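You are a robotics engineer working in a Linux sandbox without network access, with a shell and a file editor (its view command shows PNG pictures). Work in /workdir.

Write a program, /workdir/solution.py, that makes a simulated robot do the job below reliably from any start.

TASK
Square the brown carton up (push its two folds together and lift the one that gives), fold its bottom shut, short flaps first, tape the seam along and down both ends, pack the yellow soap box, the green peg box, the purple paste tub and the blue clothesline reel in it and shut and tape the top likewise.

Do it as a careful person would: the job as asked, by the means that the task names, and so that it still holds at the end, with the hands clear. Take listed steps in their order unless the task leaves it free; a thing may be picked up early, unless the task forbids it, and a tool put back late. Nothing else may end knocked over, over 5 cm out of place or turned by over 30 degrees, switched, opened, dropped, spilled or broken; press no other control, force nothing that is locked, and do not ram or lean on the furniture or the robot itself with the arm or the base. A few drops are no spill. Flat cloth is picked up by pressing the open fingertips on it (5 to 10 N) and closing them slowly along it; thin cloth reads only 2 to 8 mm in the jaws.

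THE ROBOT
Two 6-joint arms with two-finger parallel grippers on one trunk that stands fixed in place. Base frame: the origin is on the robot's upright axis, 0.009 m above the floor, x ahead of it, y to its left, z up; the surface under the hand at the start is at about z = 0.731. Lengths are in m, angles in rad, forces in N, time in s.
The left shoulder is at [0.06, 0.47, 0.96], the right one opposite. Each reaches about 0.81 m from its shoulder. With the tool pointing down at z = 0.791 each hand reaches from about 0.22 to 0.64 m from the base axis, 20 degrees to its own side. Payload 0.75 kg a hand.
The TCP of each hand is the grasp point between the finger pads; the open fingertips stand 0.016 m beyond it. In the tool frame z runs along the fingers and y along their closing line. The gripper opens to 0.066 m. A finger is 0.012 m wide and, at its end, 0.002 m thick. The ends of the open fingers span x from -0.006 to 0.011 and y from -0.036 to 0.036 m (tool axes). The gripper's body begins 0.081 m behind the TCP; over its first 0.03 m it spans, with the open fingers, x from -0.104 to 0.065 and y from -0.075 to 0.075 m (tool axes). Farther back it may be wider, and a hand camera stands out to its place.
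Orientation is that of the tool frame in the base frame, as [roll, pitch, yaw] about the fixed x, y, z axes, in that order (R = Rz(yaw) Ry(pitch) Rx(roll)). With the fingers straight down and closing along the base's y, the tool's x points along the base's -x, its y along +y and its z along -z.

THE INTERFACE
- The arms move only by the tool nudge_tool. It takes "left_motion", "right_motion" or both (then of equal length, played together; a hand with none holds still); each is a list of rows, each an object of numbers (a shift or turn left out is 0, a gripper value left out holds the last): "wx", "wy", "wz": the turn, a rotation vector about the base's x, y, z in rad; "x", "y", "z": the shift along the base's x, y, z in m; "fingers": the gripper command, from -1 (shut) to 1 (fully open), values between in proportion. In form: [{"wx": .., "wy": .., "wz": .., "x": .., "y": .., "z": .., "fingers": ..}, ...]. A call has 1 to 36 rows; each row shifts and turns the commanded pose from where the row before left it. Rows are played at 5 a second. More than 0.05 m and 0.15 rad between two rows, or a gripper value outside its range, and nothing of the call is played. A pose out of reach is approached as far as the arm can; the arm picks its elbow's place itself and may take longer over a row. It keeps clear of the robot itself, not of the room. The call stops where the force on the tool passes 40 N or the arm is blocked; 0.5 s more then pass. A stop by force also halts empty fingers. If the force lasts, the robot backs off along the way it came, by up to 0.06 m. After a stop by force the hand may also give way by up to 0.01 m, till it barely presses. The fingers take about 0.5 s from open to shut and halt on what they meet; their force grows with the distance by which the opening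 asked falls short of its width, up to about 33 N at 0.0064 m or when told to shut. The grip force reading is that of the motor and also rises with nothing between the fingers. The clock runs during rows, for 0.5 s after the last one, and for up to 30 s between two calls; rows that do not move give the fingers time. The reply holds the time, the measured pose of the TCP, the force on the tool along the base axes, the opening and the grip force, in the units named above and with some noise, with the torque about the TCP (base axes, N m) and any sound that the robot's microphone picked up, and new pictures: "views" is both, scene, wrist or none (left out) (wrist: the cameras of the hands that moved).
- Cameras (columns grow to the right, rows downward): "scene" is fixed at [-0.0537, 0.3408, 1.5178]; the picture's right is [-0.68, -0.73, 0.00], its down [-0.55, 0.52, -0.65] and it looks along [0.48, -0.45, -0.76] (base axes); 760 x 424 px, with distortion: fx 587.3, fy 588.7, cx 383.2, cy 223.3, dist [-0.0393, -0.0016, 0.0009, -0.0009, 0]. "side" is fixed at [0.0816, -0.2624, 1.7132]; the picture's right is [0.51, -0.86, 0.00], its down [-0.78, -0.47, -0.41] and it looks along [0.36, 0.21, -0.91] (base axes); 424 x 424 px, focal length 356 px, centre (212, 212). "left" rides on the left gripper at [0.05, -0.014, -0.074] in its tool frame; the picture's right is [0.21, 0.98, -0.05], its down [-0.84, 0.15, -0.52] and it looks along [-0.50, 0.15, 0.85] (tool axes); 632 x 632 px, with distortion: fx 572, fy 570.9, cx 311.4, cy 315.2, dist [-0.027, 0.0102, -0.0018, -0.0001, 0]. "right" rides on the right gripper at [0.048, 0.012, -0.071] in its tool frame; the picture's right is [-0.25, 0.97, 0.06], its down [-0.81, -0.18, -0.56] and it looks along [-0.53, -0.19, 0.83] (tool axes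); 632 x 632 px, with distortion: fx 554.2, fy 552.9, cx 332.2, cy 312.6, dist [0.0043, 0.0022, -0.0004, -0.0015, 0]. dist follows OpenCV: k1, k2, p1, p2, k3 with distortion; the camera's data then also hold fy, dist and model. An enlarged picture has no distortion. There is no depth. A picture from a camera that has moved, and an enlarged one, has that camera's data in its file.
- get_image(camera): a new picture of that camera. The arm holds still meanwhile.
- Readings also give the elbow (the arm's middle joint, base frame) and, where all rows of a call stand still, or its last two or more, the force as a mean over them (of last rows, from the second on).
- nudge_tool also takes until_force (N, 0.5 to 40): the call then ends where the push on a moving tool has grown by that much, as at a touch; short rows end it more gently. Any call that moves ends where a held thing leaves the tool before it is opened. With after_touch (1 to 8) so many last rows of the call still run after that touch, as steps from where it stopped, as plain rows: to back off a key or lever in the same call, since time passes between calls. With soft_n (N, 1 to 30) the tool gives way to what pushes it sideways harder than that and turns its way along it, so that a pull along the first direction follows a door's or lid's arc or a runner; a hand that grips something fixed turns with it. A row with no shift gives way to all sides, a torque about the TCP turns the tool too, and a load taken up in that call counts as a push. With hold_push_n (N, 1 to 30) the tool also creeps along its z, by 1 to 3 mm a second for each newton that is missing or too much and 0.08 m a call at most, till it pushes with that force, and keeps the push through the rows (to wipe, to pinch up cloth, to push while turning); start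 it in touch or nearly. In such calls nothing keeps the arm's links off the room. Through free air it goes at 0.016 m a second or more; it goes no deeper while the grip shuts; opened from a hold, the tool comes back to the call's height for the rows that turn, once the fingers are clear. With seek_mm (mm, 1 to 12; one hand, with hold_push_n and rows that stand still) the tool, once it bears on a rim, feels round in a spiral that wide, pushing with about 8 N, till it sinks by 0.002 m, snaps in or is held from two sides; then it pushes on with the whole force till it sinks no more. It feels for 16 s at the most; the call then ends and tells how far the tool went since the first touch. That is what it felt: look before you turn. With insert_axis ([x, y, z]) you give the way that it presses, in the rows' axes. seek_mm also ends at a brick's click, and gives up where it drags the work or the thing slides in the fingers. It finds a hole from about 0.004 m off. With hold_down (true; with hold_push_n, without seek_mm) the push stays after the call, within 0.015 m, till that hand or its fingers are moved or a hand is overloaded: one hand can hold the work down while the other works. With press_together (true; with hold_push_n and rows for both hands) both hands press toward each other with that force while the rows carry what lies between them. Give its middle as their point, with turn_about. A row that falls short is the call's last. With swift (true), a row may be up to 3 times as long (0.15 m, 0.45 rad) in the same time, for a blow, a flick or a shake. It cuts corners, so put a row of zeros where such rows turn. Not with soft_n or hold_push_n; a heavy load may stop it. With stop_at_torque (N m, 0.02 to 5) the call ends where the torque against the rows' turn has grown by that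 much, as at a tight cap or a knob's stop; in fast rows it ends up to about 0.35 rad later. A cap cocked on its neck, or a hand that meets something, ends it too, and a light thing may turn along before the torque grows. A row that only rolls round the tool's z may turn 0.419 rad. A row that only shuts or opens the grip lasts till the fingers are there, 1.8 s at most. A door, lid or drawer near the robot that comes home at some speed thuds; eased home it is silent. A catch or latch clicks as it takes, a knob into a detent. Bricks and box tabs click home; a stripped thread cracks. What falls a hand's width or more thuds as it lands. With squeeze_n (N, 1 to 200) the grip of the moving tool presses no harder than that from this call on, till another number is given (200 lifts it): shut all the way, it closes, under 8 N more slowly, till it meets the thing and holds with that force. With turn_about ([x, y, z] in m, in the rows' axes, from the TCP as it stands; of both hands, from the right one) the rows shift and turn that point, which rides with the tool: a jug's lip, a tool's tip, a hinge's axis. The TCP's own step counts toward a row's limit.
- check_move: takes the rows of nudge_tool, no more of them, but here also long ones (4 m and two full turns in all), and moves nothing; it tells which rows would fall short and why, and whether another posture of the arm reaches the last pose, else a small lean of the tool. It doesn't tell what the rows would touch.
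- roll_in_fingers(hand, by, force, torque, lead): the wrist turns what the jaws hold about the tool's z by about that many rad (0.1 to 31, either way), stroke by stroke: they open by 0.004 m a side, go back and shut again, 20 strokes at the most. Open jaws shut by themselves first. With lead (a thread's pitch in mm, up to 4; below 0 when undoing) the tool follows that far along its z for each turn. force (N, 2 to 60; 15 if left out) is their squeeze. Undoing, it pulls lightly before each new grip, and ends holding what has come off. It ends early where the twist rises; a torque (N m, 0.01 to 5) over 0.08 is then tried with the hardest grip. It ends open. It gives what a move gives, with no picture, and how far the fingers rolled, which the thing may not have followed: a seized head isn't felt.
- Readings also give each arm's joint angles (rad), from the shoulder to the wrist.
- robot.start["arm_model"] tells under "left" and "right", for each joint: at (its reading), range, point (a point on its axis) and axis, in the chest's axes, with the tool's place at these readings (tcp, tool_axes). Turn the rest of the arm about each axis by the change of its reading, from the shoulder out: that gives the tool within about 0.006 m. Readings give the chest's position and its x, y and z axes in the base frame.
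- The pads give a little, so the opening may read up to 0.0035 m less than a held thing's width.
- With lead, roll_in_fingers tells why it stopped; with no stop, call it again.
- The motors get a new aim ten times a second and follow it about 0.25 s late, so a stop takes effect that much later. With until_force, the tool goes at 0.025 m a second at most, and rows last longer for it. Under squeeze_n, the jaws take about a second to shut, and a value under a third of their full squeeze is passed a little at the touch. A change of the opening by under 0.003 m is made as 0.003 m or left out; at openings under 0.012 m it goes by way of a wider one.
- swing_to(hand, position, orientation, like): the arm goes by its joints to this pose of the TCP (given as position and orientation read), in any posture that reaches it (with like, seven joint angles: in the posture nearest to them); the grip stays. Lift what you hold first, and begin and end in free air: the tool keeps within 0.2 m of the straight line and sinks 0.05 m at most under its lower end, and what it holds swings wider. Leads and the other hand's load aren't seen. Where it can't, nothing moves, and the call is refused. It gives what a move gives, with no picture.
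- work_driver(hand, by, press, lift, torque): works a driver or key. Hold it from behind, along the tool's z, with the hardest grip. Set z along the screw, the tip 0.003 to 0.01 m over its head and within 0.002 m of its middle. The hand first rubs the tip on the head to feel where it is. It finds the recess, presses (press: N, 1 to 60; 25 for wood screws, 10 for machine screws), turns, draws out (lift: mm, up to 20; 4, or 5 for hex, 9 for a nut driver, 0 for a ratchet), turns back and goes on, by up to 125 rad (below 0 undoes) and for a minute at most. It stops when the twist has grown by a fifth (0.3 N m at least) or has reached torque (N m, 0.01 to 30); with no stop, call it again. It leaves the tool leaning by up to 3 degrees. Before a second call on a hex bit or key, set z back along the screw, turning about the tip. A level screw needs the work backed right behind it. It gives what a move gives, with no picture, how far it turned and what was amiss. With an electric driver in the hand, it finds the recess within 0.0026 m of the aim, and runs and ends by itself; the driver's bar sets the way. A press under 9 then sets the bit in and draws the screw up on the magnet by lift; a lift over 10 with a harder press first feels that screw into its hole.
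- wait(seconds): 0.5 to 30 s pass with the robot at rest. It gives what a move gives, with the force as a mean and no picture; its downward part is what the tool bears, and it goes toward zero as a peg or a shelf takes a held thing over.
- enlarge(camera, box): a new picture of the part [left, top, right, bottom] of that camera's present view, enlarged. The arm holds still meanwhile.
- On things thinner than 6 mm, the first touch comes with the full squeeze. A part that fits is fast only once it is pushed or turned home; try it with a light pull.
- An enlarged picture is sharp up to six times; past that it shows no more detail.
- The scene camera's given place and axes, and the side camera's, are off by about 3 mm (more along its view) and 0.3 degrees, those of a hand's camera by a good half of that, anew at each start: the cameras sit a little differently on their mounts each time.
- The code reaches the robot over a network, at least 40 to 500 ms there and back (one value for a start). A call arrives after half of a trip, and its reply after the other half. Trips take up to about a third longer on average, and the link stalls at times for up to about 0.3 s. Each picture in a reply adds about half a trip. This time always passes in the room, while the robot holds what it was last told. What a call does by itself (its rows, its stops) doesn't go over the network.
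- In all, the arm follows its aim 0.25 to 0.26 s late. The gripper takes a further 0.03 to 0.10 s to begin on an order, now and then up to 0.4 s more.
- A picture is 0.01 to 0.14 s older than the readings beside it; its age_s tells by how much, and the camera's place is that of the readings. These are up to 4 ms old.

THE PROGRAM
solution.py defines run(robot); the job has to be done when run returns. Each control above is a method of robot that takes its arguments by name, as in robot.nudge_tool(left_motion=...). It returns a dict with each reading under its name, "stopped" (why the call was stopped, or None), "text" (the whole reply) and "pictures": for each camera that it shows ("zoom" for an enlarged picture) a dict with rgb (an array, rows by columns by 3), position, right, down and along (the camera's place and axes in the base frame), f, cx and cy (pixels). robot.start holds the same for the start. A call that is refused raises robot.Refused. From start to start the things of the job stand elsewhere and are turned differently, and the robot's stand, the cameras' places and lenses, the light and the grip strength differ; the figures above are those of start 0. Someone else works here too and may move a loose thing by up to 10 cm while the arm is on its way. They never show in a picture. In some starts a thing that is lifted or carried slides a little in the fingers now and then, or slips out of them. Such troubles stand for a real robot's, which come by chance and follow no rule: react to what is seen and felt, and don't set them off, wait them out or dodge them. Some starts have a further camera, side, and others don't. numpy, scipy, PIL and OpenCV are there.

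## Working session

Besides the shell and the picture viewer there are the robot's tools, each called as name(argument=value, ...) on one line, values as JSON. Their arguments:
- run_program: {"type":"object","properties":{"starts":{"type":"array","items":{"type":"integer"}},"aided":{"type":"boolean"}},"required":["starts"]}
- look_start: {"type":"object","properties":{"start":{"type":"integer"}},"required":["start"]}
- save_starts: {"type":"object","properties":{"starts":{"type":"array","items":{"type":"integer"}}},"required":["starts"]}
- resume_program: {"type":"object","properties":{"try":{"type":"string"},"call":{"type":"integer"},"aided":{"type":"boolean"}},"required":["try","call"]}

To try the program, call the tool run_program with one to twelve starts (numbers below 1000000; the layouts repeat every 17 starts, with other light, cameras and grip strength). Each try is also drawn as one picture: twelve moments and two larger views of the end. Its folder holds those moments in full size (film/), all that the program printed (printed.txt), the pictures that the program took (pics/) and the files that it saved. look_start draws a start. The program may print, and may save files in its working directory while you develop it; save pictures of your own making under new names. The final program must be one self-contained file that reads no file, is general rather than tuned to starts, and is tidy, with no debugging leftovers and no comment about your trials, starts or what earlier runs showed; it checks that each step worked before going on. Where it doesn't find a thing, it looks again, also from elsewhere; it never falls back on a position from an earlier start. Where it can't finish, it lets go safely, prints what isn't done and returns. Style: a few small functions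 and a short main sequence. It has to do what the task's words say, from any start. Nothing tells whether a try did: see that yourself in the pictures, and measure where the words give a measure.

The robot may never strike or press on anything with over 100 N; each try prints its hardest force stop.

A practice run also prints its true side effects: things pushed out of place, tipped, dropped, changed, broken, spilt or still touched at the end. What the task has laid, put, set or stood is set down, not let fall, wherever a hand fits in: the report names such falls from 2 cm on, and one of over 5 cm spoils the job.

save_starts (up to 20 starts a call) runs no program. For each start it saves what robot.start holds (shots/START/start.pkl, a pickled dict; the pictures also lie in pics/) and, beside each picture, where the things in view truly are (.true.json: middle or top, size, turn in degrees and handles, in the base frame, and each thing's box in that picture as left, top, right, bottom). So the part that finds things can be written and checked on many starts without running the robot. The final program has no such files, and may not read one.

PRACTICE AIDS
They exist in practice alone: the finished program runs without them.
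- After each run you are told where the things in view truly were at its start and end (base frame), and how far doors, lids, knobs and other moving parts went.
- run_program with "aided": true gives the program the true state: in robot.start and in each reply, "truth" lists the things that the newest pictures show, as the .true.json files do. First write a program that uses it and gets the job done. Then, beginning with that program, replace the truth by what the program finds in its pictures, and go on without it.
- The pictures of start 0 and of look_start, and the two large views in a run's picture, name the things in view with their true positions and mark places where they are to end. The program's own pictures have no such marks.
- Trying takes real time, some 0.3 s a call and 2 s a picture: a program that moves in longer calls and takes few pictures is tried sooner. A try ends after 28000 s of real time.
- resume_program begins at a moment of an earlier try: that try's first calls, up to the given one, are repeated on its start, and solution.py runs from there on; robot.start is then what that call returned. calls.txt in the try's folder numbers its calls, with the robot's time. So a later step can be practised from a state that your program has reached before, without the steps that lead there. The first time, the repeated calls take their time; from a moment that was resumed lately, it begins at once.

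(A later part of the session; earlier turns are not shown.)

```bash
cd /workdir && wc -l dev/*.py && ls runs | tail -20
```

```text
     5 dev/build.py
    45 dev/calan.py
    23 dev/calfit.py
    36 dev/col.py
   446 dev/core.py
   113 dev/dbg.py
     7 dev/dq.py
    37 dev/dry.py
    37 dev/fake.py
    46 dev/grid.py
   125 dev/job1.py
   407 dev/job2.py
   180 dev/job3.py
    14 dev/lay.py
   145 dev/lib.py
    78 dev/log.py
    12 dev/mont.py
     8 dev/patch.py
    23 dev/sagfit.py
    15 dev/seg.py
   193 dev/steps.py
   280 dev/steps_old.py
    15 dev/t1.py
    10 dev/t10.py
    15 dev/t2.py
    14 dev/t3.py
    16 dev/t4.py
     8 dev/t5.py
     9 dev/t6.py
     8 dev/t7.py
     3 dev/t8.py
    15 dev/t9.py
    14 dev/vis.py
   504 dev/vision.py
  2906 total
072_start5
073_start0
073_start12
073_start30
073_start4
073_start5
073_start7
074_start11
074_start12
075_start5
076_start5
077_start5
078_start5
079_start5
080_start5
081_start5
082_start17
082_start18
082_start19
082_start20
```

```bash
cd /workdir && cat dev/core.py
```

```text
from contextlib import suppress
from functools import partial
from itertools import product

import cv2
import numpy as np
from numpy.linalg import inv, norm
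from scipy import ndimage
from scipy.spatial.transform import Rotation

# ---------------------------------------------------------------- geometry

X, Y, Z = np.eye(3)
NONE = np.zeros(3)
HANDS = ('left', 'right')


class Failed(Exception):
    """A step could not be done or did not work."""


def vec(*values):
    return np.array(values, float)


def unit(v):
    return np.asarray(v, float) / norm(v, axis=-1, keepdims=True)


def shorten(v, length):
    return v * length / max(length, norm(v))


def rot(axis, degrees):
    return Rotation.from_rotvec(unit(axis) * np.radians(degrees)).as_matrix()


def rotvec(R):
    return Rotation.from_matrix(R).as_rotvec()


def pose(p=(0, 0, 0), R=np.eye(3)):
    """4 x 4 transforms from positions and rotations."""
    T = np.zeros(np.broadcast_shapes(np.shape(p)[:-1], np.shape(R)[:-2]) + (4, 4))
    T[..., :3, :3], T[..., :3, 3], T[..., 3, 3] = R, p, 1
    return T


def place(T, points):
    return np.asarray(points, float) @ T[:3, :3].T + T[:3, 3]


def aim(azimuth, down, roll=0):
    """Tool axes with the fingers toward `azimuth` and `down` degrees below level; at roll 0 its x is underneath."""
    return rot(Z, azimuth) @ rot(Y, 90 + down) @ rot(Z, roll)


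def tip_at(p, R):
    """The tool pose that has the fingertips at p."""
    return pose(np.asarray(p, float) - .016 * R[:, 2], R)


def heading(T):
    return np.degrees(np.arctan2(-T[0, 1], T[1, 1]))


def level(T, height):
    """The upright pose over or under T at the given height."""
    return pose((*T[:2, 3], height), rot(Z, heading(T)))


def blend(A, B, s):
    """Poses at the fractions s of the straight way from A to B."""
    s = np.asarray(s, float)[:, None]
    turn = Rotation.from_rotvec(s * rotvec(B[:3, :3] @ A[:3, :3].T)).as_matrix()
    return pose(A[:3, 3] + s * (B[:3, 3] - A[:3, 3]), turn @ A[:3, :3])


def block(T, low, high):
    """An obstacle: the box between two corners, given in the frame T."""
    return T @ pose((vec(*low) + high) / 2), (vec(*high) - low) / 2


def block_distance(points, blocks):
    """Signed distance from each point to the nearest block; one with only a radius and a half height is a cylinder."""
    best = np.full(points.shape[:-1], 1.)
    for T, half in blocks:
        d = np.abs((points - T[:3, 3]) @ T[:3, :3])
        d = (d if len(half) == 3 else np.stack([norm(d[..., :2], axis=-1), d[..., 2]], -1)) - half
        best = np.minimum(best, norm(np.maximum(d, 0), axis=-1) + np.minimum(d.max(-1), 0))
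    return best


# ---------------------------------------------------------------- arms

UPPER, FORE, HAND, CRANK = .3058, .3, .1998, .1966
LIMITS = np.array([[-3., -1.78, .12, -3., -1.79, -3.], [3., 1.19, 3.05, 3., 2.15, 3.]])
FRICTION = vec(.005, .0085, .0085, .0016, .0025, .004)
SOFTNESS = vec(.0125, .006, .006, .0125, .0125, .035)
PALM = np.array([[x, y, -.098, .021] for x in (-.012, .012) for y in (-.056, -.02, .02, .056)]
                + [[x, y, -.09, .012] for x in (-.018, .018) for y in (-.068, .068)]
                + [[-.092, 0, -.112, .033], [-.05, 0, -.125, .025], [0, 0, -.135, .038], [0, 0, -.17, .036]])
FINGER = np.array([[0, .002, .011, .005], [0, .005, -.002, .009], [0, .007, -.02, .014],
                   [-.015, .009, -.043, .016], [.015, .009, -.043, .016], [0, .008, -.068, .02]])


def turn_about(axis, angles):
    return Rotation.from_rotvec(np.reshape(angles, (-1, 1)) * axis).as_matrix().reshape(np.shape(angles) + (3, 3))


class Arm:
    """Kinematics, droop and outline of one arm, and where it was last sent."""

    def __init__(self, name):
        self.name = name
        self.side = 1 if name == 'left' else -1
        self.shoulder = vec(.06, .47 * self.side, .96)
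        self.signs = vec(-self.side, 1, 1, -self.side, 1, -self.side)
        self.q = self.sent = self.sure = None
        self.offset, self.lead = np.zeros(6), np.zeros(6)
        self.opening, self.push, self.push_at = .066, NONE, .016 * Z
        self.load, self.mass, self.mass_at = np.zeros((0, 4)), 0., NONE

    def links(self, q):
        """Tool pose, elbow and wrist at the joint angles q."""
        base = turn_about(Z, q[..., 0])
        elbow = self.shoulder + UPPER * (base @ turn_about(Y, q[..., 1] + CRANK))[..., 2]
        fore = base @ turn_about(Y, q[..., 1] + q[..., 2])
        wrist = elbow + FORE * fore[..., 2]
        R = fore @ turn_about(Z, q[..., 3]) @ turn_about(Y, q[..., 4]) @ turn_about(Z, q[..., 5])
        return pose(wrist + HAND * R[..., 2], R), elbow, wrist

    def tool(self, q=None):
        return self.links(self.q if q is None else q)[0]

    def postures(self, T):
        """Both wrist postures for each tool pose; NaN where it is out of reach."""
        d = T[..., :3, 3] - HAND * T[..., :3, 2] - self.shoulder
        r = norm(d, axis=-1)
        near = np.clip(r, .1, UPPER + FORE - .004)
        waist, slope = np.arctan2(d[..., 1], d[..., 0]), np.arccos(d[..., 2] / r)
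        upper = slope - np.arccos((UPPER ** 2 + near ** 2 - FORE ** 2) / (2 * UPPER * near)) - CRANK
        fore = slope + np.arccos((FORE ** 2 + near ** 2 - UPPER ** 2) / (2 * FORE * near))
        M = np.swapaxes(turn_about(Z, waist) @ turn_about(Y, fore), -1, -2) @ T[..., :3, :3]
        bend = np.where(r == near, np.arccos(np.clip(M[..., 2, 2], -1, 1)), np.nan)
        return np.stack([np.stack([waist, upper, fore - upper, np.arctan2(s * M[..., 1, 2], s * M[..., 0, 2]), s * bend,
                                   np.arctan2(s * M[..., 2, 1], -s * M[..., 2, 0])], -1) for s in (1, -1)], -2)

    def trace(self, poses, q):
        """The joint path that follows the poses without a jump from q on, or None."""
        options = self.postures(poses)
        if np.isnan(options).any():
            return None
        path = []
        for pair in options:
            steps = (pair - q + np.pi) % (2 * np.pi) - np.pi
            q = q + steps[np.argmin(np.abs(steps).sum(1))]
            path.append(q)
        path = np.array(path)
        return path if (path > LIMITS[0]).all() and (path < LIMITS[1]).all() else None

    def droop(self, q):
        """How far the soft joints yield to the weight of the arm and its load, and to its push."""
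        T, elbow, wrist = self.links(q + 1e-5 * np.eye(7, 6))
        own = .027 * elbow[:, 2] + .033 * wrist[:, 2] + .007 * T[:, 2, 2]
        work = 9.81 * self.mass * T[:, 2] @ np.r_[self.mass_at, 1] + T[:, :3] @ np.r_[self.push_at, 1] @ self.push
        return ((own[6] - own[:6]) + SOFTNESS * (work[6] - work[:6])) / 1e-5

    def give(self):
        """The matrix of how far the point of push yields to a newton."""
        points = self.tool(self.q + 1e-5 * np.eye(7, 6))[:, :3] @ np.r_[self.push_at, 1]
        J = (points[:6] - points[6]).T / 1e-5
        return J * SOFTNESS @ J.T

    def strain(self, q):
        """The torque with which the load's weight would swivel it between the pads."""
        R = self.tool(q)[..., :3, :3]
        return 9.81 * self.mass * np.abs(R[..., 2, :] @ np.cross(Y, self.mass_at))

    def balls(self, q, opening=None):
        """Centres and radii of balls that cover the fingers, the hand, its load and the arm."""
        half = (self.opening if opening is None else opening) / 2
        fingers = [(FINGER + [0, half, 0, 0]) * [1, s, 1, 1] for s in (1, -1)]
        local = np.vstack(fingers + [PALM, [[.052, -.013 * self.side, -.078, .016]], self.load])
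        T, elbow, wrist = self.links(np.atleast_2d(q))
        centres = np.einsum('nij,kj->nki', T[:, :3, :3], local[:, :3]) + T[:, None, :3, 3]
        s = np.linspace(0, 1, 7)[:, None]
        limbs = [wrist[:, None] * (1 - s) + elbow[:, None] * s, elbow[:, None] * (1 - s[1:]) + self.shoulder * s[1:]]
        return np.concatenate([centres] + limbs, 1), np.r_[local[:, 3], np.full(11, .04), .06, .08]


def gap(balls, blocks, other=None):
    """Least clearance, at each point of a path, from the blocks, from the own upper arm and from other balls."""
    def apart(a, b):
        return (norm(a[0][:, :, None] - b[0][:, None], axis=-1) - a[1][:, None] - b[1]).min((1, 2))

    centres, radii = balls
    own = apart((centres[:, :-13], radii[:-13]), (centres[:, -5::2], radii[-5::2])) - .04
    least = np.minimum((block_distance(centres, blocks) - radii).min(1), own)
    return least if other is None else np.minimum(least, apart(balls, other) - .01)


def fine(strokes):
    """Cuts the hands' equally long lists of poses into short steps; also gives the indices of the corners."""
    out = {hand: [poses[0][None]] for hand, poses in strokes.items()}
    corners = [0]
    for i in range(1, len(next(iter(strokes.values())))):
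        size = max(max(norm(s[i][:3, 3] - s[i - 1][:3, 3]) / .012,
                       norm(rotvec(s[i][:3, :3] @ s[i - 1][:3, :3].T)) / .06) for s in strokes.values())
        n = int(size) + 1
        for hand, s in strokes.items():
            out[hand].append(blend(s[i - 1], s[i], np.arange(1, n + 1) / n))
        corners.append(corners[-1] + n)
    return {hand: np.concatenate(parts) for hand, parts in out.items()}, corners


class Motion:
    """Plans and plays the motions of both arms."""

    def __init__(self, robot):
        self.robot = robot
        self.reply, self.heard = robot.start, ''
        self.arms = {hand: Arm(hand) for hand in HANDS}
        self.random = np.random.default_rng(0)
        for hand in HANDS:
            self.resync(hand)

    def call(self, name, **arguments):
        reply = getattr(self.robot, name)(**arguments)
        if 'left_position' in reply:
            self.reply = reply
        self.heard += str(reply.get('heard', ''))
        return reply

    def rest(self, seconds):
        for _ in range(seconds // 20):
            self.call('wait', seconds=20)

    def reading(self, hand):
        return pose(self.reply[hand + '_position'], Rotation.from_euler('xyz', self.reply[hand + '_orientation']).as_matrix())

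    def joints(self, hand):
        """The true joint angles: the readings corrected by the motors' offsets."""
        arm = self.arms[hand]
        return np.delete(self.reply[hand + '_joint angles'], 2) * arm.signs + arm.offset

    def measured(self, hand):
        return self.arms[hand].tool(self.joints(hand))

    def force(self, hand):
        return vec(*self.reply[hand + '_ft_force'])

    def width(self, hand):
        return self.reply[hand + '_grip_width']

    def tool(self, hand):
        return self.arms[hand].tool()

    def other(self, hand):
        arm = self.arms[HANDS[hand == 'left']]
        return arm.balls(arm.q)

    def resync(self, hand):
        """After a stop the arm's command is what holds it where it was measured."""
        arm = self.arms[hand]
        arm.q, arm.lead, arm.push = self.joints(hand), np.zeros(6), NONE
        arm.sent, arm.sure = arm.tool(arm.q - arm.offset - arm.droop(arm.q)), False

    def swing(self, hand, q):
        """Sends an arm in free air outright to a nearby posture. False if that was refused or stopped."""
        arm = self.arms[hand]
        motors = q - arm.offset - arm.droop(q)
        T = arm.tool(motors)
        try:
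            reply = self.call('swing_to', hand=hand, position=T[:3, 3].tolist(),
                              orientation=Rotation.from_matrix(T[:3, :3]).as_euler('xyz').tolist(),
                              like=np.insert(motors * arm.signs, 2, 0).tolist())
        except self.robot.Refused:
            return False
        arm.q, arm.sent, arm.lead, arm.sure = q, T, np.zeros(6), True
        if reply['stopped']:
            self.resync(hand)
        return arm.sure

    def play(self, paths, corners=None, speed=.2, grip=None, push=None, **options):
        """Plays equally long joint paths, leading them by the joints' droop and friction. False if it was stopped."""
        cost = 1e-6
        for hand, path in paths.items():
            T = self.arms[hand].tool(path)
            turn = norm(rotvec(T[1:, :3, :3] @ np.swapaxes(T[:-1, :3, :3], 1, 2)), axis=1)
            shift = norm(np.diff(T[:, :3, 3], axis=0), axis=1)
            cost = np.maximum(cost, np.max([shift / min(speed / 5, .034), turn / min(speed * 1.2, .1),
                                            np.abs(np.diff(path, axis=0)).max(1) / .12], 0))
        pushes = {hand: (self.arms[hand].push, (push or {}).get(hand, self.arms[hand].push)) for hand in paths}
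        cost = np.maximum(cost, max(norm(b - a) for a, b in pushes.values()) / 2.5 / len(cost))
        clock = np.r_[0, np.cumsum(cost)]
        marks = clock[[0, -1] if corners is None else corners]
        ticks = np.concatenate([np.linspace(a, b, int(b - a) + 2)[1:] for a, b in zip(marks, marks[1:])])
        for part in np.array_split(ticks, (len(ticks) + 35) // 36):
            rows = {hand + '_motion': [] for hand in paths}
            for (hand, path), tick in product(paths.items(), part):
                self.arms[hand].push = np.average(pushes[hand], 0, (clock[-1] - tick, tick))
                q = np.array([np.interp(tick, clock, joint) for joint in path.T])
                rows[hand + '_motion'].append(self.row(hand, q, (grip or {}).get(hand)))
            reply = self.call('nudge_tool', **rows, **options)
            if reply['stopped'] or 'out of reach' in reply['text']:
                for hand in paths:
                    self.resync(hand)
                return False
        return True

    def row(self, hand, q, opening):
        """The row of nudge_tool that takes the arm on to q."""
        arm = self.arms[hand]
        arm.lead = np.clip(arm.lead + .7 * (q - arm.q), -FRICTION, FRICTION)
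        T = arm.tool(q - arm.offset - arm.droop(q) + arm.lead)
        shift, turn = shorten(T[:3, 3] - arm.sent[:3, 3], .049), shorten(rotvec(T[:3, :3] @ arm.sent[:3, :3].T), .149)
        row = dict(zip(('x', 'y', 'z', 'wx', 'wy', 'wz'), map(float, np.r_[shift, turn])))
        arm.q, arm.sent = q, pose(arm.sent[:3, 3] + shift, Rotation.from_rotvec(turn).as_matrix() @ arm.sent[:3, :3])
        if opening is not None:
            arm.opening, row['fingers'] = opening, float(np.clip(opening / .033 - 1, -1, 1))
        return row

    def move(self, strokes, speed=.12, **options):
        """Straight moves through the given poses, both hands in step. False if it was stopped."""
        count = max(map(len, strokes.values()))
        poses, corners = fine({hand: [self.tool(hand), *s] + [s[-1]] * (count - len(s)) for hand, s in strokes.items()})
        paths = {hand: self.arms[hand].trace(poses[hand], self.arms[hand].q) for hand in poses}
        if any(path is None for path in paths.values()):
            raise Failed('a pose is out of reach')
        return self.play(paths, corners, speed, **options)

    def press(self, push, **options):
        """Changes the forces with which the hands push where they stand."""
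        return self.move({hand: [self.tool(hand)] for hand in push}, push=push, **options)

    def leave(self, hand, T, *shifts):
        """Ends a hand's push and moves it away by the shifts, which are given in the axes of T."""
        if self.arms[hand].push.any():
            self.press({hand: NONE})
        self.move({hand: [pose(T[:3, :3] @ shift) @ self.tool(hand) for shift in shifts]})

    def lag(self, hand):
        """From where the point of push is to where it should be."""
        at = self.arms[hand].push_at
        return place(self.tool(hand), at) - place(self.measured(hand), at)

    def follow(self, strokes, limit=8., speed=.06, bear=NONE, **options):
        """Moves pose by pose with the force `bear`, and across it with a limited push that makes up for the lag."""
        across = np.eye(3) - np.outer(bear, bear) / max(bear @ bear, 1e-9)
        for i in range(max(map(len, strokes.values()))):
            push = {}
            for hand in strokes:
                arm = self.arms[hand]
                more = np.linalg.solve(arm.give() + .0012 * np.eye(3), across @ self.lag(hand))
                push[hand] = bear + shorten(across @ (arm.push + more), limit)
            if not self.move({hand: [s[min(i, len(s) - 1)]] for hand, s in strokes.items()}, speed, push=push, **options):
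                return False
        return True

    def grip(self, openings, **options):
        rows = {hand + '_motion': [self.row(hand, self.arms[hand].q, w) for _ in range(3)] for hand, w in openings.items()}
        if self.call('nudge_tool', **rows, **options)['stopped']:
            for hand in openings:
                self.arms[hand].sure = False

    def choose(self, hand, candidates, blocks, opening=None, other=None, enough=.025, from_here=False):
        """Of (cost, stroke) pairs, the stroke that the arm follows best; gives its cost, poses and joint path."""
        arm, best = self.arms[hand], (np.inf, None, None)
        for cost, stroke in sorted(candidates, key=lambda c: c[0]):
            if cost >= best[0]:
                break
            poses = fine({hand: [arm.tool()] * from_here + stroke})[0][hand]
            for q in [arm.q] if from_here else arm.postures(poses[0]):
                path = arm.trace(poses, q)
                if path is None:
                    continue
                total = (cost + 20 * max(0, .15 - np.min([path - LIMITS[0], LIMITS[1] - path]))
                         + 4 * max(0, np.abs(np.diff(path, axis=0)).max(initial=0) - .2) + .05 * np.abs(q - arm.q).max()
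                         + 20 * max(0, .3 - np.abs(path[:, 4]).min())
                         + 100 * max(0, norm(arm.links(path)[2] - arm.shoulder, axis=1).max() - .58))
                if total < best[0]:
                    total += 200 * max(0, enough - gap(arm.balls(path, opening), blocks, other).min())
                if total < best[0]:
                    best = total, stroke, path
        return best

    def swept(self, hand, poses):
        """The balls that an arm fills on its way through the poses."""
        arm = self.arms[hand]
        path = arm.trace(fine({hand: [arm.tool()] + poses})[0][hand], arm.q)
        centres, radii = arm.balls(arm.q if path is None else path[::3])
        return centres.reshape(1, -1, 3), np.tile(radii, len(centres)) - .01

    def route(self, hand, goal, blocks):
        """A joint path to the posture `goal` that keeps clear of the blocks and the other arm and spares the grip."""
        arm, other = self.arms[hand], self.other(hand)
        ends = np.array([arm.q, goal])
        spare = gap(arm.balls(ends), blocks, other)

        def line(a, b):
            return np.linspace(a, b, int(np.max(np.abs(b - a) / vec(.03, .03, .04, .08, .08, .1))) + 2)

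        def free(a, b):
            path = line(a, b)
            if arm.strain(path).max() > max(.2, arm.strain(ends).max() + .01):
                return False
            away = np.abs((path[:, None] - ends) * vec(1, 1, 1, .4, .4, .4)).max(2)
            needed = np.minimum(.03, (spare - .003 + .06 * away).min(1))
            return all((gap(arm.balls(path[k::4]), blocks, other) > needed[k::4]).all() for k in (0, 2, 1, 3) if k < len(path))

        trees = [[(arm.q,)], [(goal,)]]
        chain = (arm.q, goal) if free(arm.q, goal) else None
        for attempt in range(1500):
            if chain:
                return np.concatenate([line(a, b) for a, b in zip(chain, chain[1:])])
            grown, far = trees[attempt % 2], trees[1 - attempt % 2]
            q = ends[0] + np.repeat(self.random.random(2), 3) * (ends[1] - ends[0]) - vec(0, .3, .1, 0, 0, 0)
            q = np.clip(q + self.random.normal(size=6) * vec(.2, .2, .2, .3, .4, .3) * min(2.5, .5 + attempt / 80), *LIMITS)
            branch = min(grown, key=lambda b: norm(b[-1] - q) + .3 * len(b))
            q = next((p for p in (q, (q + 2 * branch[-1]) / 3) if free(branch[-1], p)), None)
            if q is not None:
                grown.append(branch + (q,))
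                twig = min(far, key=lambda b: norm(b[-1] - q))
                if free(q, twig[-1]):
                    chain = (grown[-1] + twig[::-1])[::-1 if attempt % 2 else 1]
        raise Failed(f'the {hand} arm finds no free way')

    def travel(self, hand, goal, blocks, speed=.2):
        """Takes the arm through free air to the posture `goal`; it swings by its joints where the wrist is straight."""
        arm = self.arms[hand]

        def cover(part):
            if abs(part[0, 4]) < .15 and all(self.swing(hand, q) for q in part[::-8][::-1]):
                return True
            return self.play({hand: np.vstack([arm.q, part[np.abs(part - arm.q).sum(1).argmin():]])}, speed=speed)

        for _ in range(3):
            path = self.route(hand, goal, blocks)
            parts = np.split(path, np.flatnonzero(np.diff(np.abs(path[:, 4]) < .15)) + 1)
            if all(map(cover, parts)) and np.abs(self.joints(hand) - goal).max() < .8:
                if not arm.sure:
                    self.swing(hand, goal)
                return
            self.resync(hand)
        raise Failed(f'the {hand} arm does not get to its place')
```

```bash
cd /workdir && cat dev/job1.py; cat dev/stub; cat dev/l; cat dev/build.py; cat dev/patch.py
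```

```text
from vision import *

# ---------------------------------------------------------------- surveying the table

def bed(carton):
    """The frame on the table amid the wall on which the carton lies; x points away from the robot."""
    return carton.T @ pose(rot(Z, carton.form[0]) @ vec(-.085, 0, -.0505) - .004 * X, rot(Y, 90))


def survey(bench):
    """Finds the things of the job, and the errors of the arms and cameras."""
    first = list(bench.first.values())
    carton = Thing('carton', carton_shape, pose(SHELF_EDGE + (.17, -.2, -.088), rot(Y, -90)), (-88, 0, 0, 0, 0, 0))
    bench.discover(carton, first, .25, range(-48, 49, 8))
    F = bed(carton)
    bench.table = F[2, 3]
    board = Thing('board', board_shape, F @ pose((.08, .27, 0)), (.28, .183), [carton])
    leaflet = Thing('leaflet', leaflet_shape, F @ pose((.23, -.06, 0)), (), [carton, board])
    bench.discover(board, first, .15, range(-30, 31, 10))
    bench.discover(leaflet, first, .14, range(-24, 25, 6))
    carton.rivals = [board]
    bench.find('right', carton, .1, range(-24, 25, 8))
    views = []
    for hand, (turn, roll, down, distance) in product(HANDS, ((35, 90, 55, .4), (0, 160, 45, .4), (-35, -90, 55, .4),
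                                                              (0, -30, 65, .28), (20, 45, 50, .28), (0, 0, 45, .45))):
        bench.watch(hand, carton, turn, roll, down, distance)
        views.append(bench.view(hand))
    if bench.calibrate(views + [bench.view(camera, carton) for camera in bench.fixed]) < SURE:
        raise Failed('the cameras do not agree on the carton')
    F = bed(carton)
    bench.table = board.T[2, 3] = leaflet.T[2, 3] = F[2, 3]
    gun = Thing('gun', gun_shape, F @ pose((-.05, -.43, .029)))
    bench.find('right', gun, .2, range(-90, 91, 8))
    bench.find('left', board, .03, (-8, 0, 8), (.01, .01))
    views += [bench.view(camera) for camera in bench.first]
    leaflet.fit(views, ON_TABLE)
    bench.map_table(views)
    carton.rivals = [board, gun]
    views = bench.views(board)
    for name, (shape, size) in GOODS.items():
        good, forms = Thing(name, shape, board.T @ pose(.012 * Z), size), tuple(.04 * vec(*size))
        if bench.discover(good, views, .2, range(0, 180, 15), forms) < SURE:
            bench.find('left', Thing(name, shape, board.T @ pose(.012 * Z), size), .25, range(0, 180, 15), forms)


# ---------------------------------------------------------------- squaring the carton up

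def blade(side, down, slant, roll):
    """Shut fingers as a blade along a fold, leaning away from it to the side and slanted toward the robot."""
    return aim(-90 * side, down) @ rot(X, -side * slant) @ rot(Z, roll)


def stop_strokes(F):
    """The left fingertips stand on the table at the left fold, and later make way for the rising wall."""
    def stroke(x, down, slant, roll, rise):
        way = [(vec(x, .131, z + slant * 1e-4), down) for z in (.05, .012, .004)]
        way += [((x, .125, .004) + rot(X, -a) @ (0, -rise * part, .006), min(down, 138 - a)) for a, part in ((70, .5), (80, 1), (90, 1))]
        return [F @ tip_at(p, blade(1, lean, slant, roll)) for p, lean in way + [((x, .17, .07), 48), ((x, .3, .13), 48)]]
    return [(30 * (rise - x) + slant / 30 + (70 - down) / 16, stroke(x, down, slant, roll, rise))
            for x, down, slant, roll, rise in product((0, -.035), (70, 62, 54), (0, 15, 30, 40), (-90, 90), (.01, .035))]


def lift_strokes(F, angle):
    """The right fingertips feel the table, take the right fold and, lying in its groove, lead it up and over."""
    def stroke(x, down, slant, roll):
        def fold(a):
            return vec(x, -.115, .0075) - .171 * rot(X, -max(a, angle)) @ Y
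        way = [(vec(x, -.302, z), down) for z in (.05, .012, .004 + slant * 1e-4)]
        way += [(fold(0) - .016 * Y, down), (fold(0), down), (fold(14), down), (fold(14), 48)]
        way += [(fold(a), np.interp(a, (40, 90), (48, 70))) for a in range(20, 131, 10)]
        return [F @ tip_at(p, blade(-1, lean, slant, roll)) for p, lean in way]
    return [(abs(x) * 30 + slant / 30 + (down - 74) / 8, stroke(x, down, slant, roll))
            for x, down, slant, roll in product((0, -.03, .03), (74, 82, 90), (0, 15, 30), (90, -90))]


def open_walls(bench, carton):
    """Pushes the folds together, lifts the right one and holds the walls beyond square till they will stay square."""
    def squeeze(angle, force, share=1.):
        push = F[:3, :3] @ rot(X, -angle) @ vec(0, force, min(angle / 20, 4))
        return dict(left=-share * push * (1, 1, 0), right=push)

    for _ in range(3):
        F = bed(carton)
        stop = bench.go('left', stop_strokes(F), 0, enough=.003)
        lift = bench.go('right', lift_strokes(F, carton.form[0] + 90), 0, enough=.003)
        if bench.look(carton) < .004:
            break
    bench.follow(dict(left=stop[1:2], right=lift[1:2]), 2)
    bench.follow(dict(left=stop[2:3], right=lift[2:3]), 2, .02, -6 * Z)
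    lift = list(pose(-bench.lag('right') * Z) @ lift)
    bench.follow(dict(right=lift[3:4] * 2), 2)
    bench.move(dict(left=stop[2:3], right=lift[4:5]), .03, push=squeeze(0, 8))
    bench.move(dict(right=lift[5:7]), .05)
    bench.press(squeeze(0, 16))
    bench.move(dict(left=stop[2:3], right=lift[7:10]), .05, push=squeeze(40, 14))
    bench.move(dict(left=stop[2:3], right=lift[10:12]), .05, push=squeeze(60, 16, .5))
    bench.note()  # dev
    bench.move(dict(left=stop[3:6], right=lift[12:15]), .05, push=squeeze(90, 16, 0))
    bench.move(dict(left=stop[6:]))
    bench.note()  # dev
    bench.move(dict(right=lift[15:]), .05, push=dict(right=-8 * Z))
    bench.rest(60)
    bench.move(dict(right=lift[17:14:-1]), .05, push=dict(right=-5 * Z))
    bench.move(dict(right=[pose(.04 * Z) @ lift[14]]), .02, push=dict(right=NONE))


def square_up(bench):
    def lying_at(angle):
        carton.form = np.r_[angle - 90, carton.form[1:]]
        carton.T = F @ inv(bed(carton)) @ carton.T
        return bench.discover(carton, views, .12, (-8, 0, 8)) and carton.fit(views, (.02, .02, .01, 0, 0, .1, 8)), carton.T, carton.form

    carton = bench.things['carton']
    for _ in range(3):
        open_walls(bench, carton)
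        F = bed(carton)
        carton.form[0] = 0
        carton.T = F @ inv(bed(carton)) @ carton.T
        bench.watch('left', carton, -35, down=35)
        views = bench.views(carton, False)
        _, carton.T, carton.form = max(map(lying_at, (10, 35, 60, 90)), key=lambda seen: seen[0])
        bench.show(carton, 'square')  # dev
        if abs(carton.form[0]) < 12:
            return
    raise Failed('the carton does not stay square')
#!/bin/bash
# stub LAST TRIES : dev solution.py
cat > /workdir/solution.py <<F
import sys; sys.path.insert(0,'/workdir/dev')
from log import main
import job3
def run(robot): main(robot,job3.STEPS,${1:-None},${2:-3})
F
#!/bin/bash
# l RUNGLOB [from] [to] : compact log
cat /workdir/runs/$1*/log.txt | sed 's/\[[0-9]*\] rip/r/g; s/^ *//; s/ look / /; s/-0\b/0/g; s/+0.0/./g' | awk -v a=${2:-0} -v b=${3:-9999} '{if($1+0>0)n=$1+0; if(n>=a&&n<=b)print}' | cut -c1-170
import re,sys
out=['"""Squares a flat carton up, shuts and tapes its bottom, packs the goods in it, and shuts and tapes its top."""']
for f in 'core vision job1 job2 job3'.split():
    out+=[l for l in open(f'/workdir/dev/{f}.py').read().split('\n') if not re.match(r'from \w+ import \*',l) and not l.endswith('# dev')]
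s=re.sub(r'\n{4,}','\n\n\n','\n'.join(out)); open(sys.argv[1] if sys.argv[1:] else '/workdir/solution.py','w').write(s); compile(s,'s','exec'); print(s.count('\n'),'lines')
def sub(f,*pairs):
    f='/workdir/dev/'+f+'.py'; s=open(f).read()
    for a,b in zip(pairs[::2],pairs[1::2]):
        if isinstance(a,tuple):
            assert s.count(a[0])==1,(f,a[0],s.count(a[0])); i=s.index(a[0]); j=s.index(a[1],i+1) if a[1] else len(s); s=s[:i]+b+s[j:]
        else:
            assert s.count(a)==1,(f,a,s.count(a)); s=s.replace(a,b)
    open(f,'w').write(s)
```

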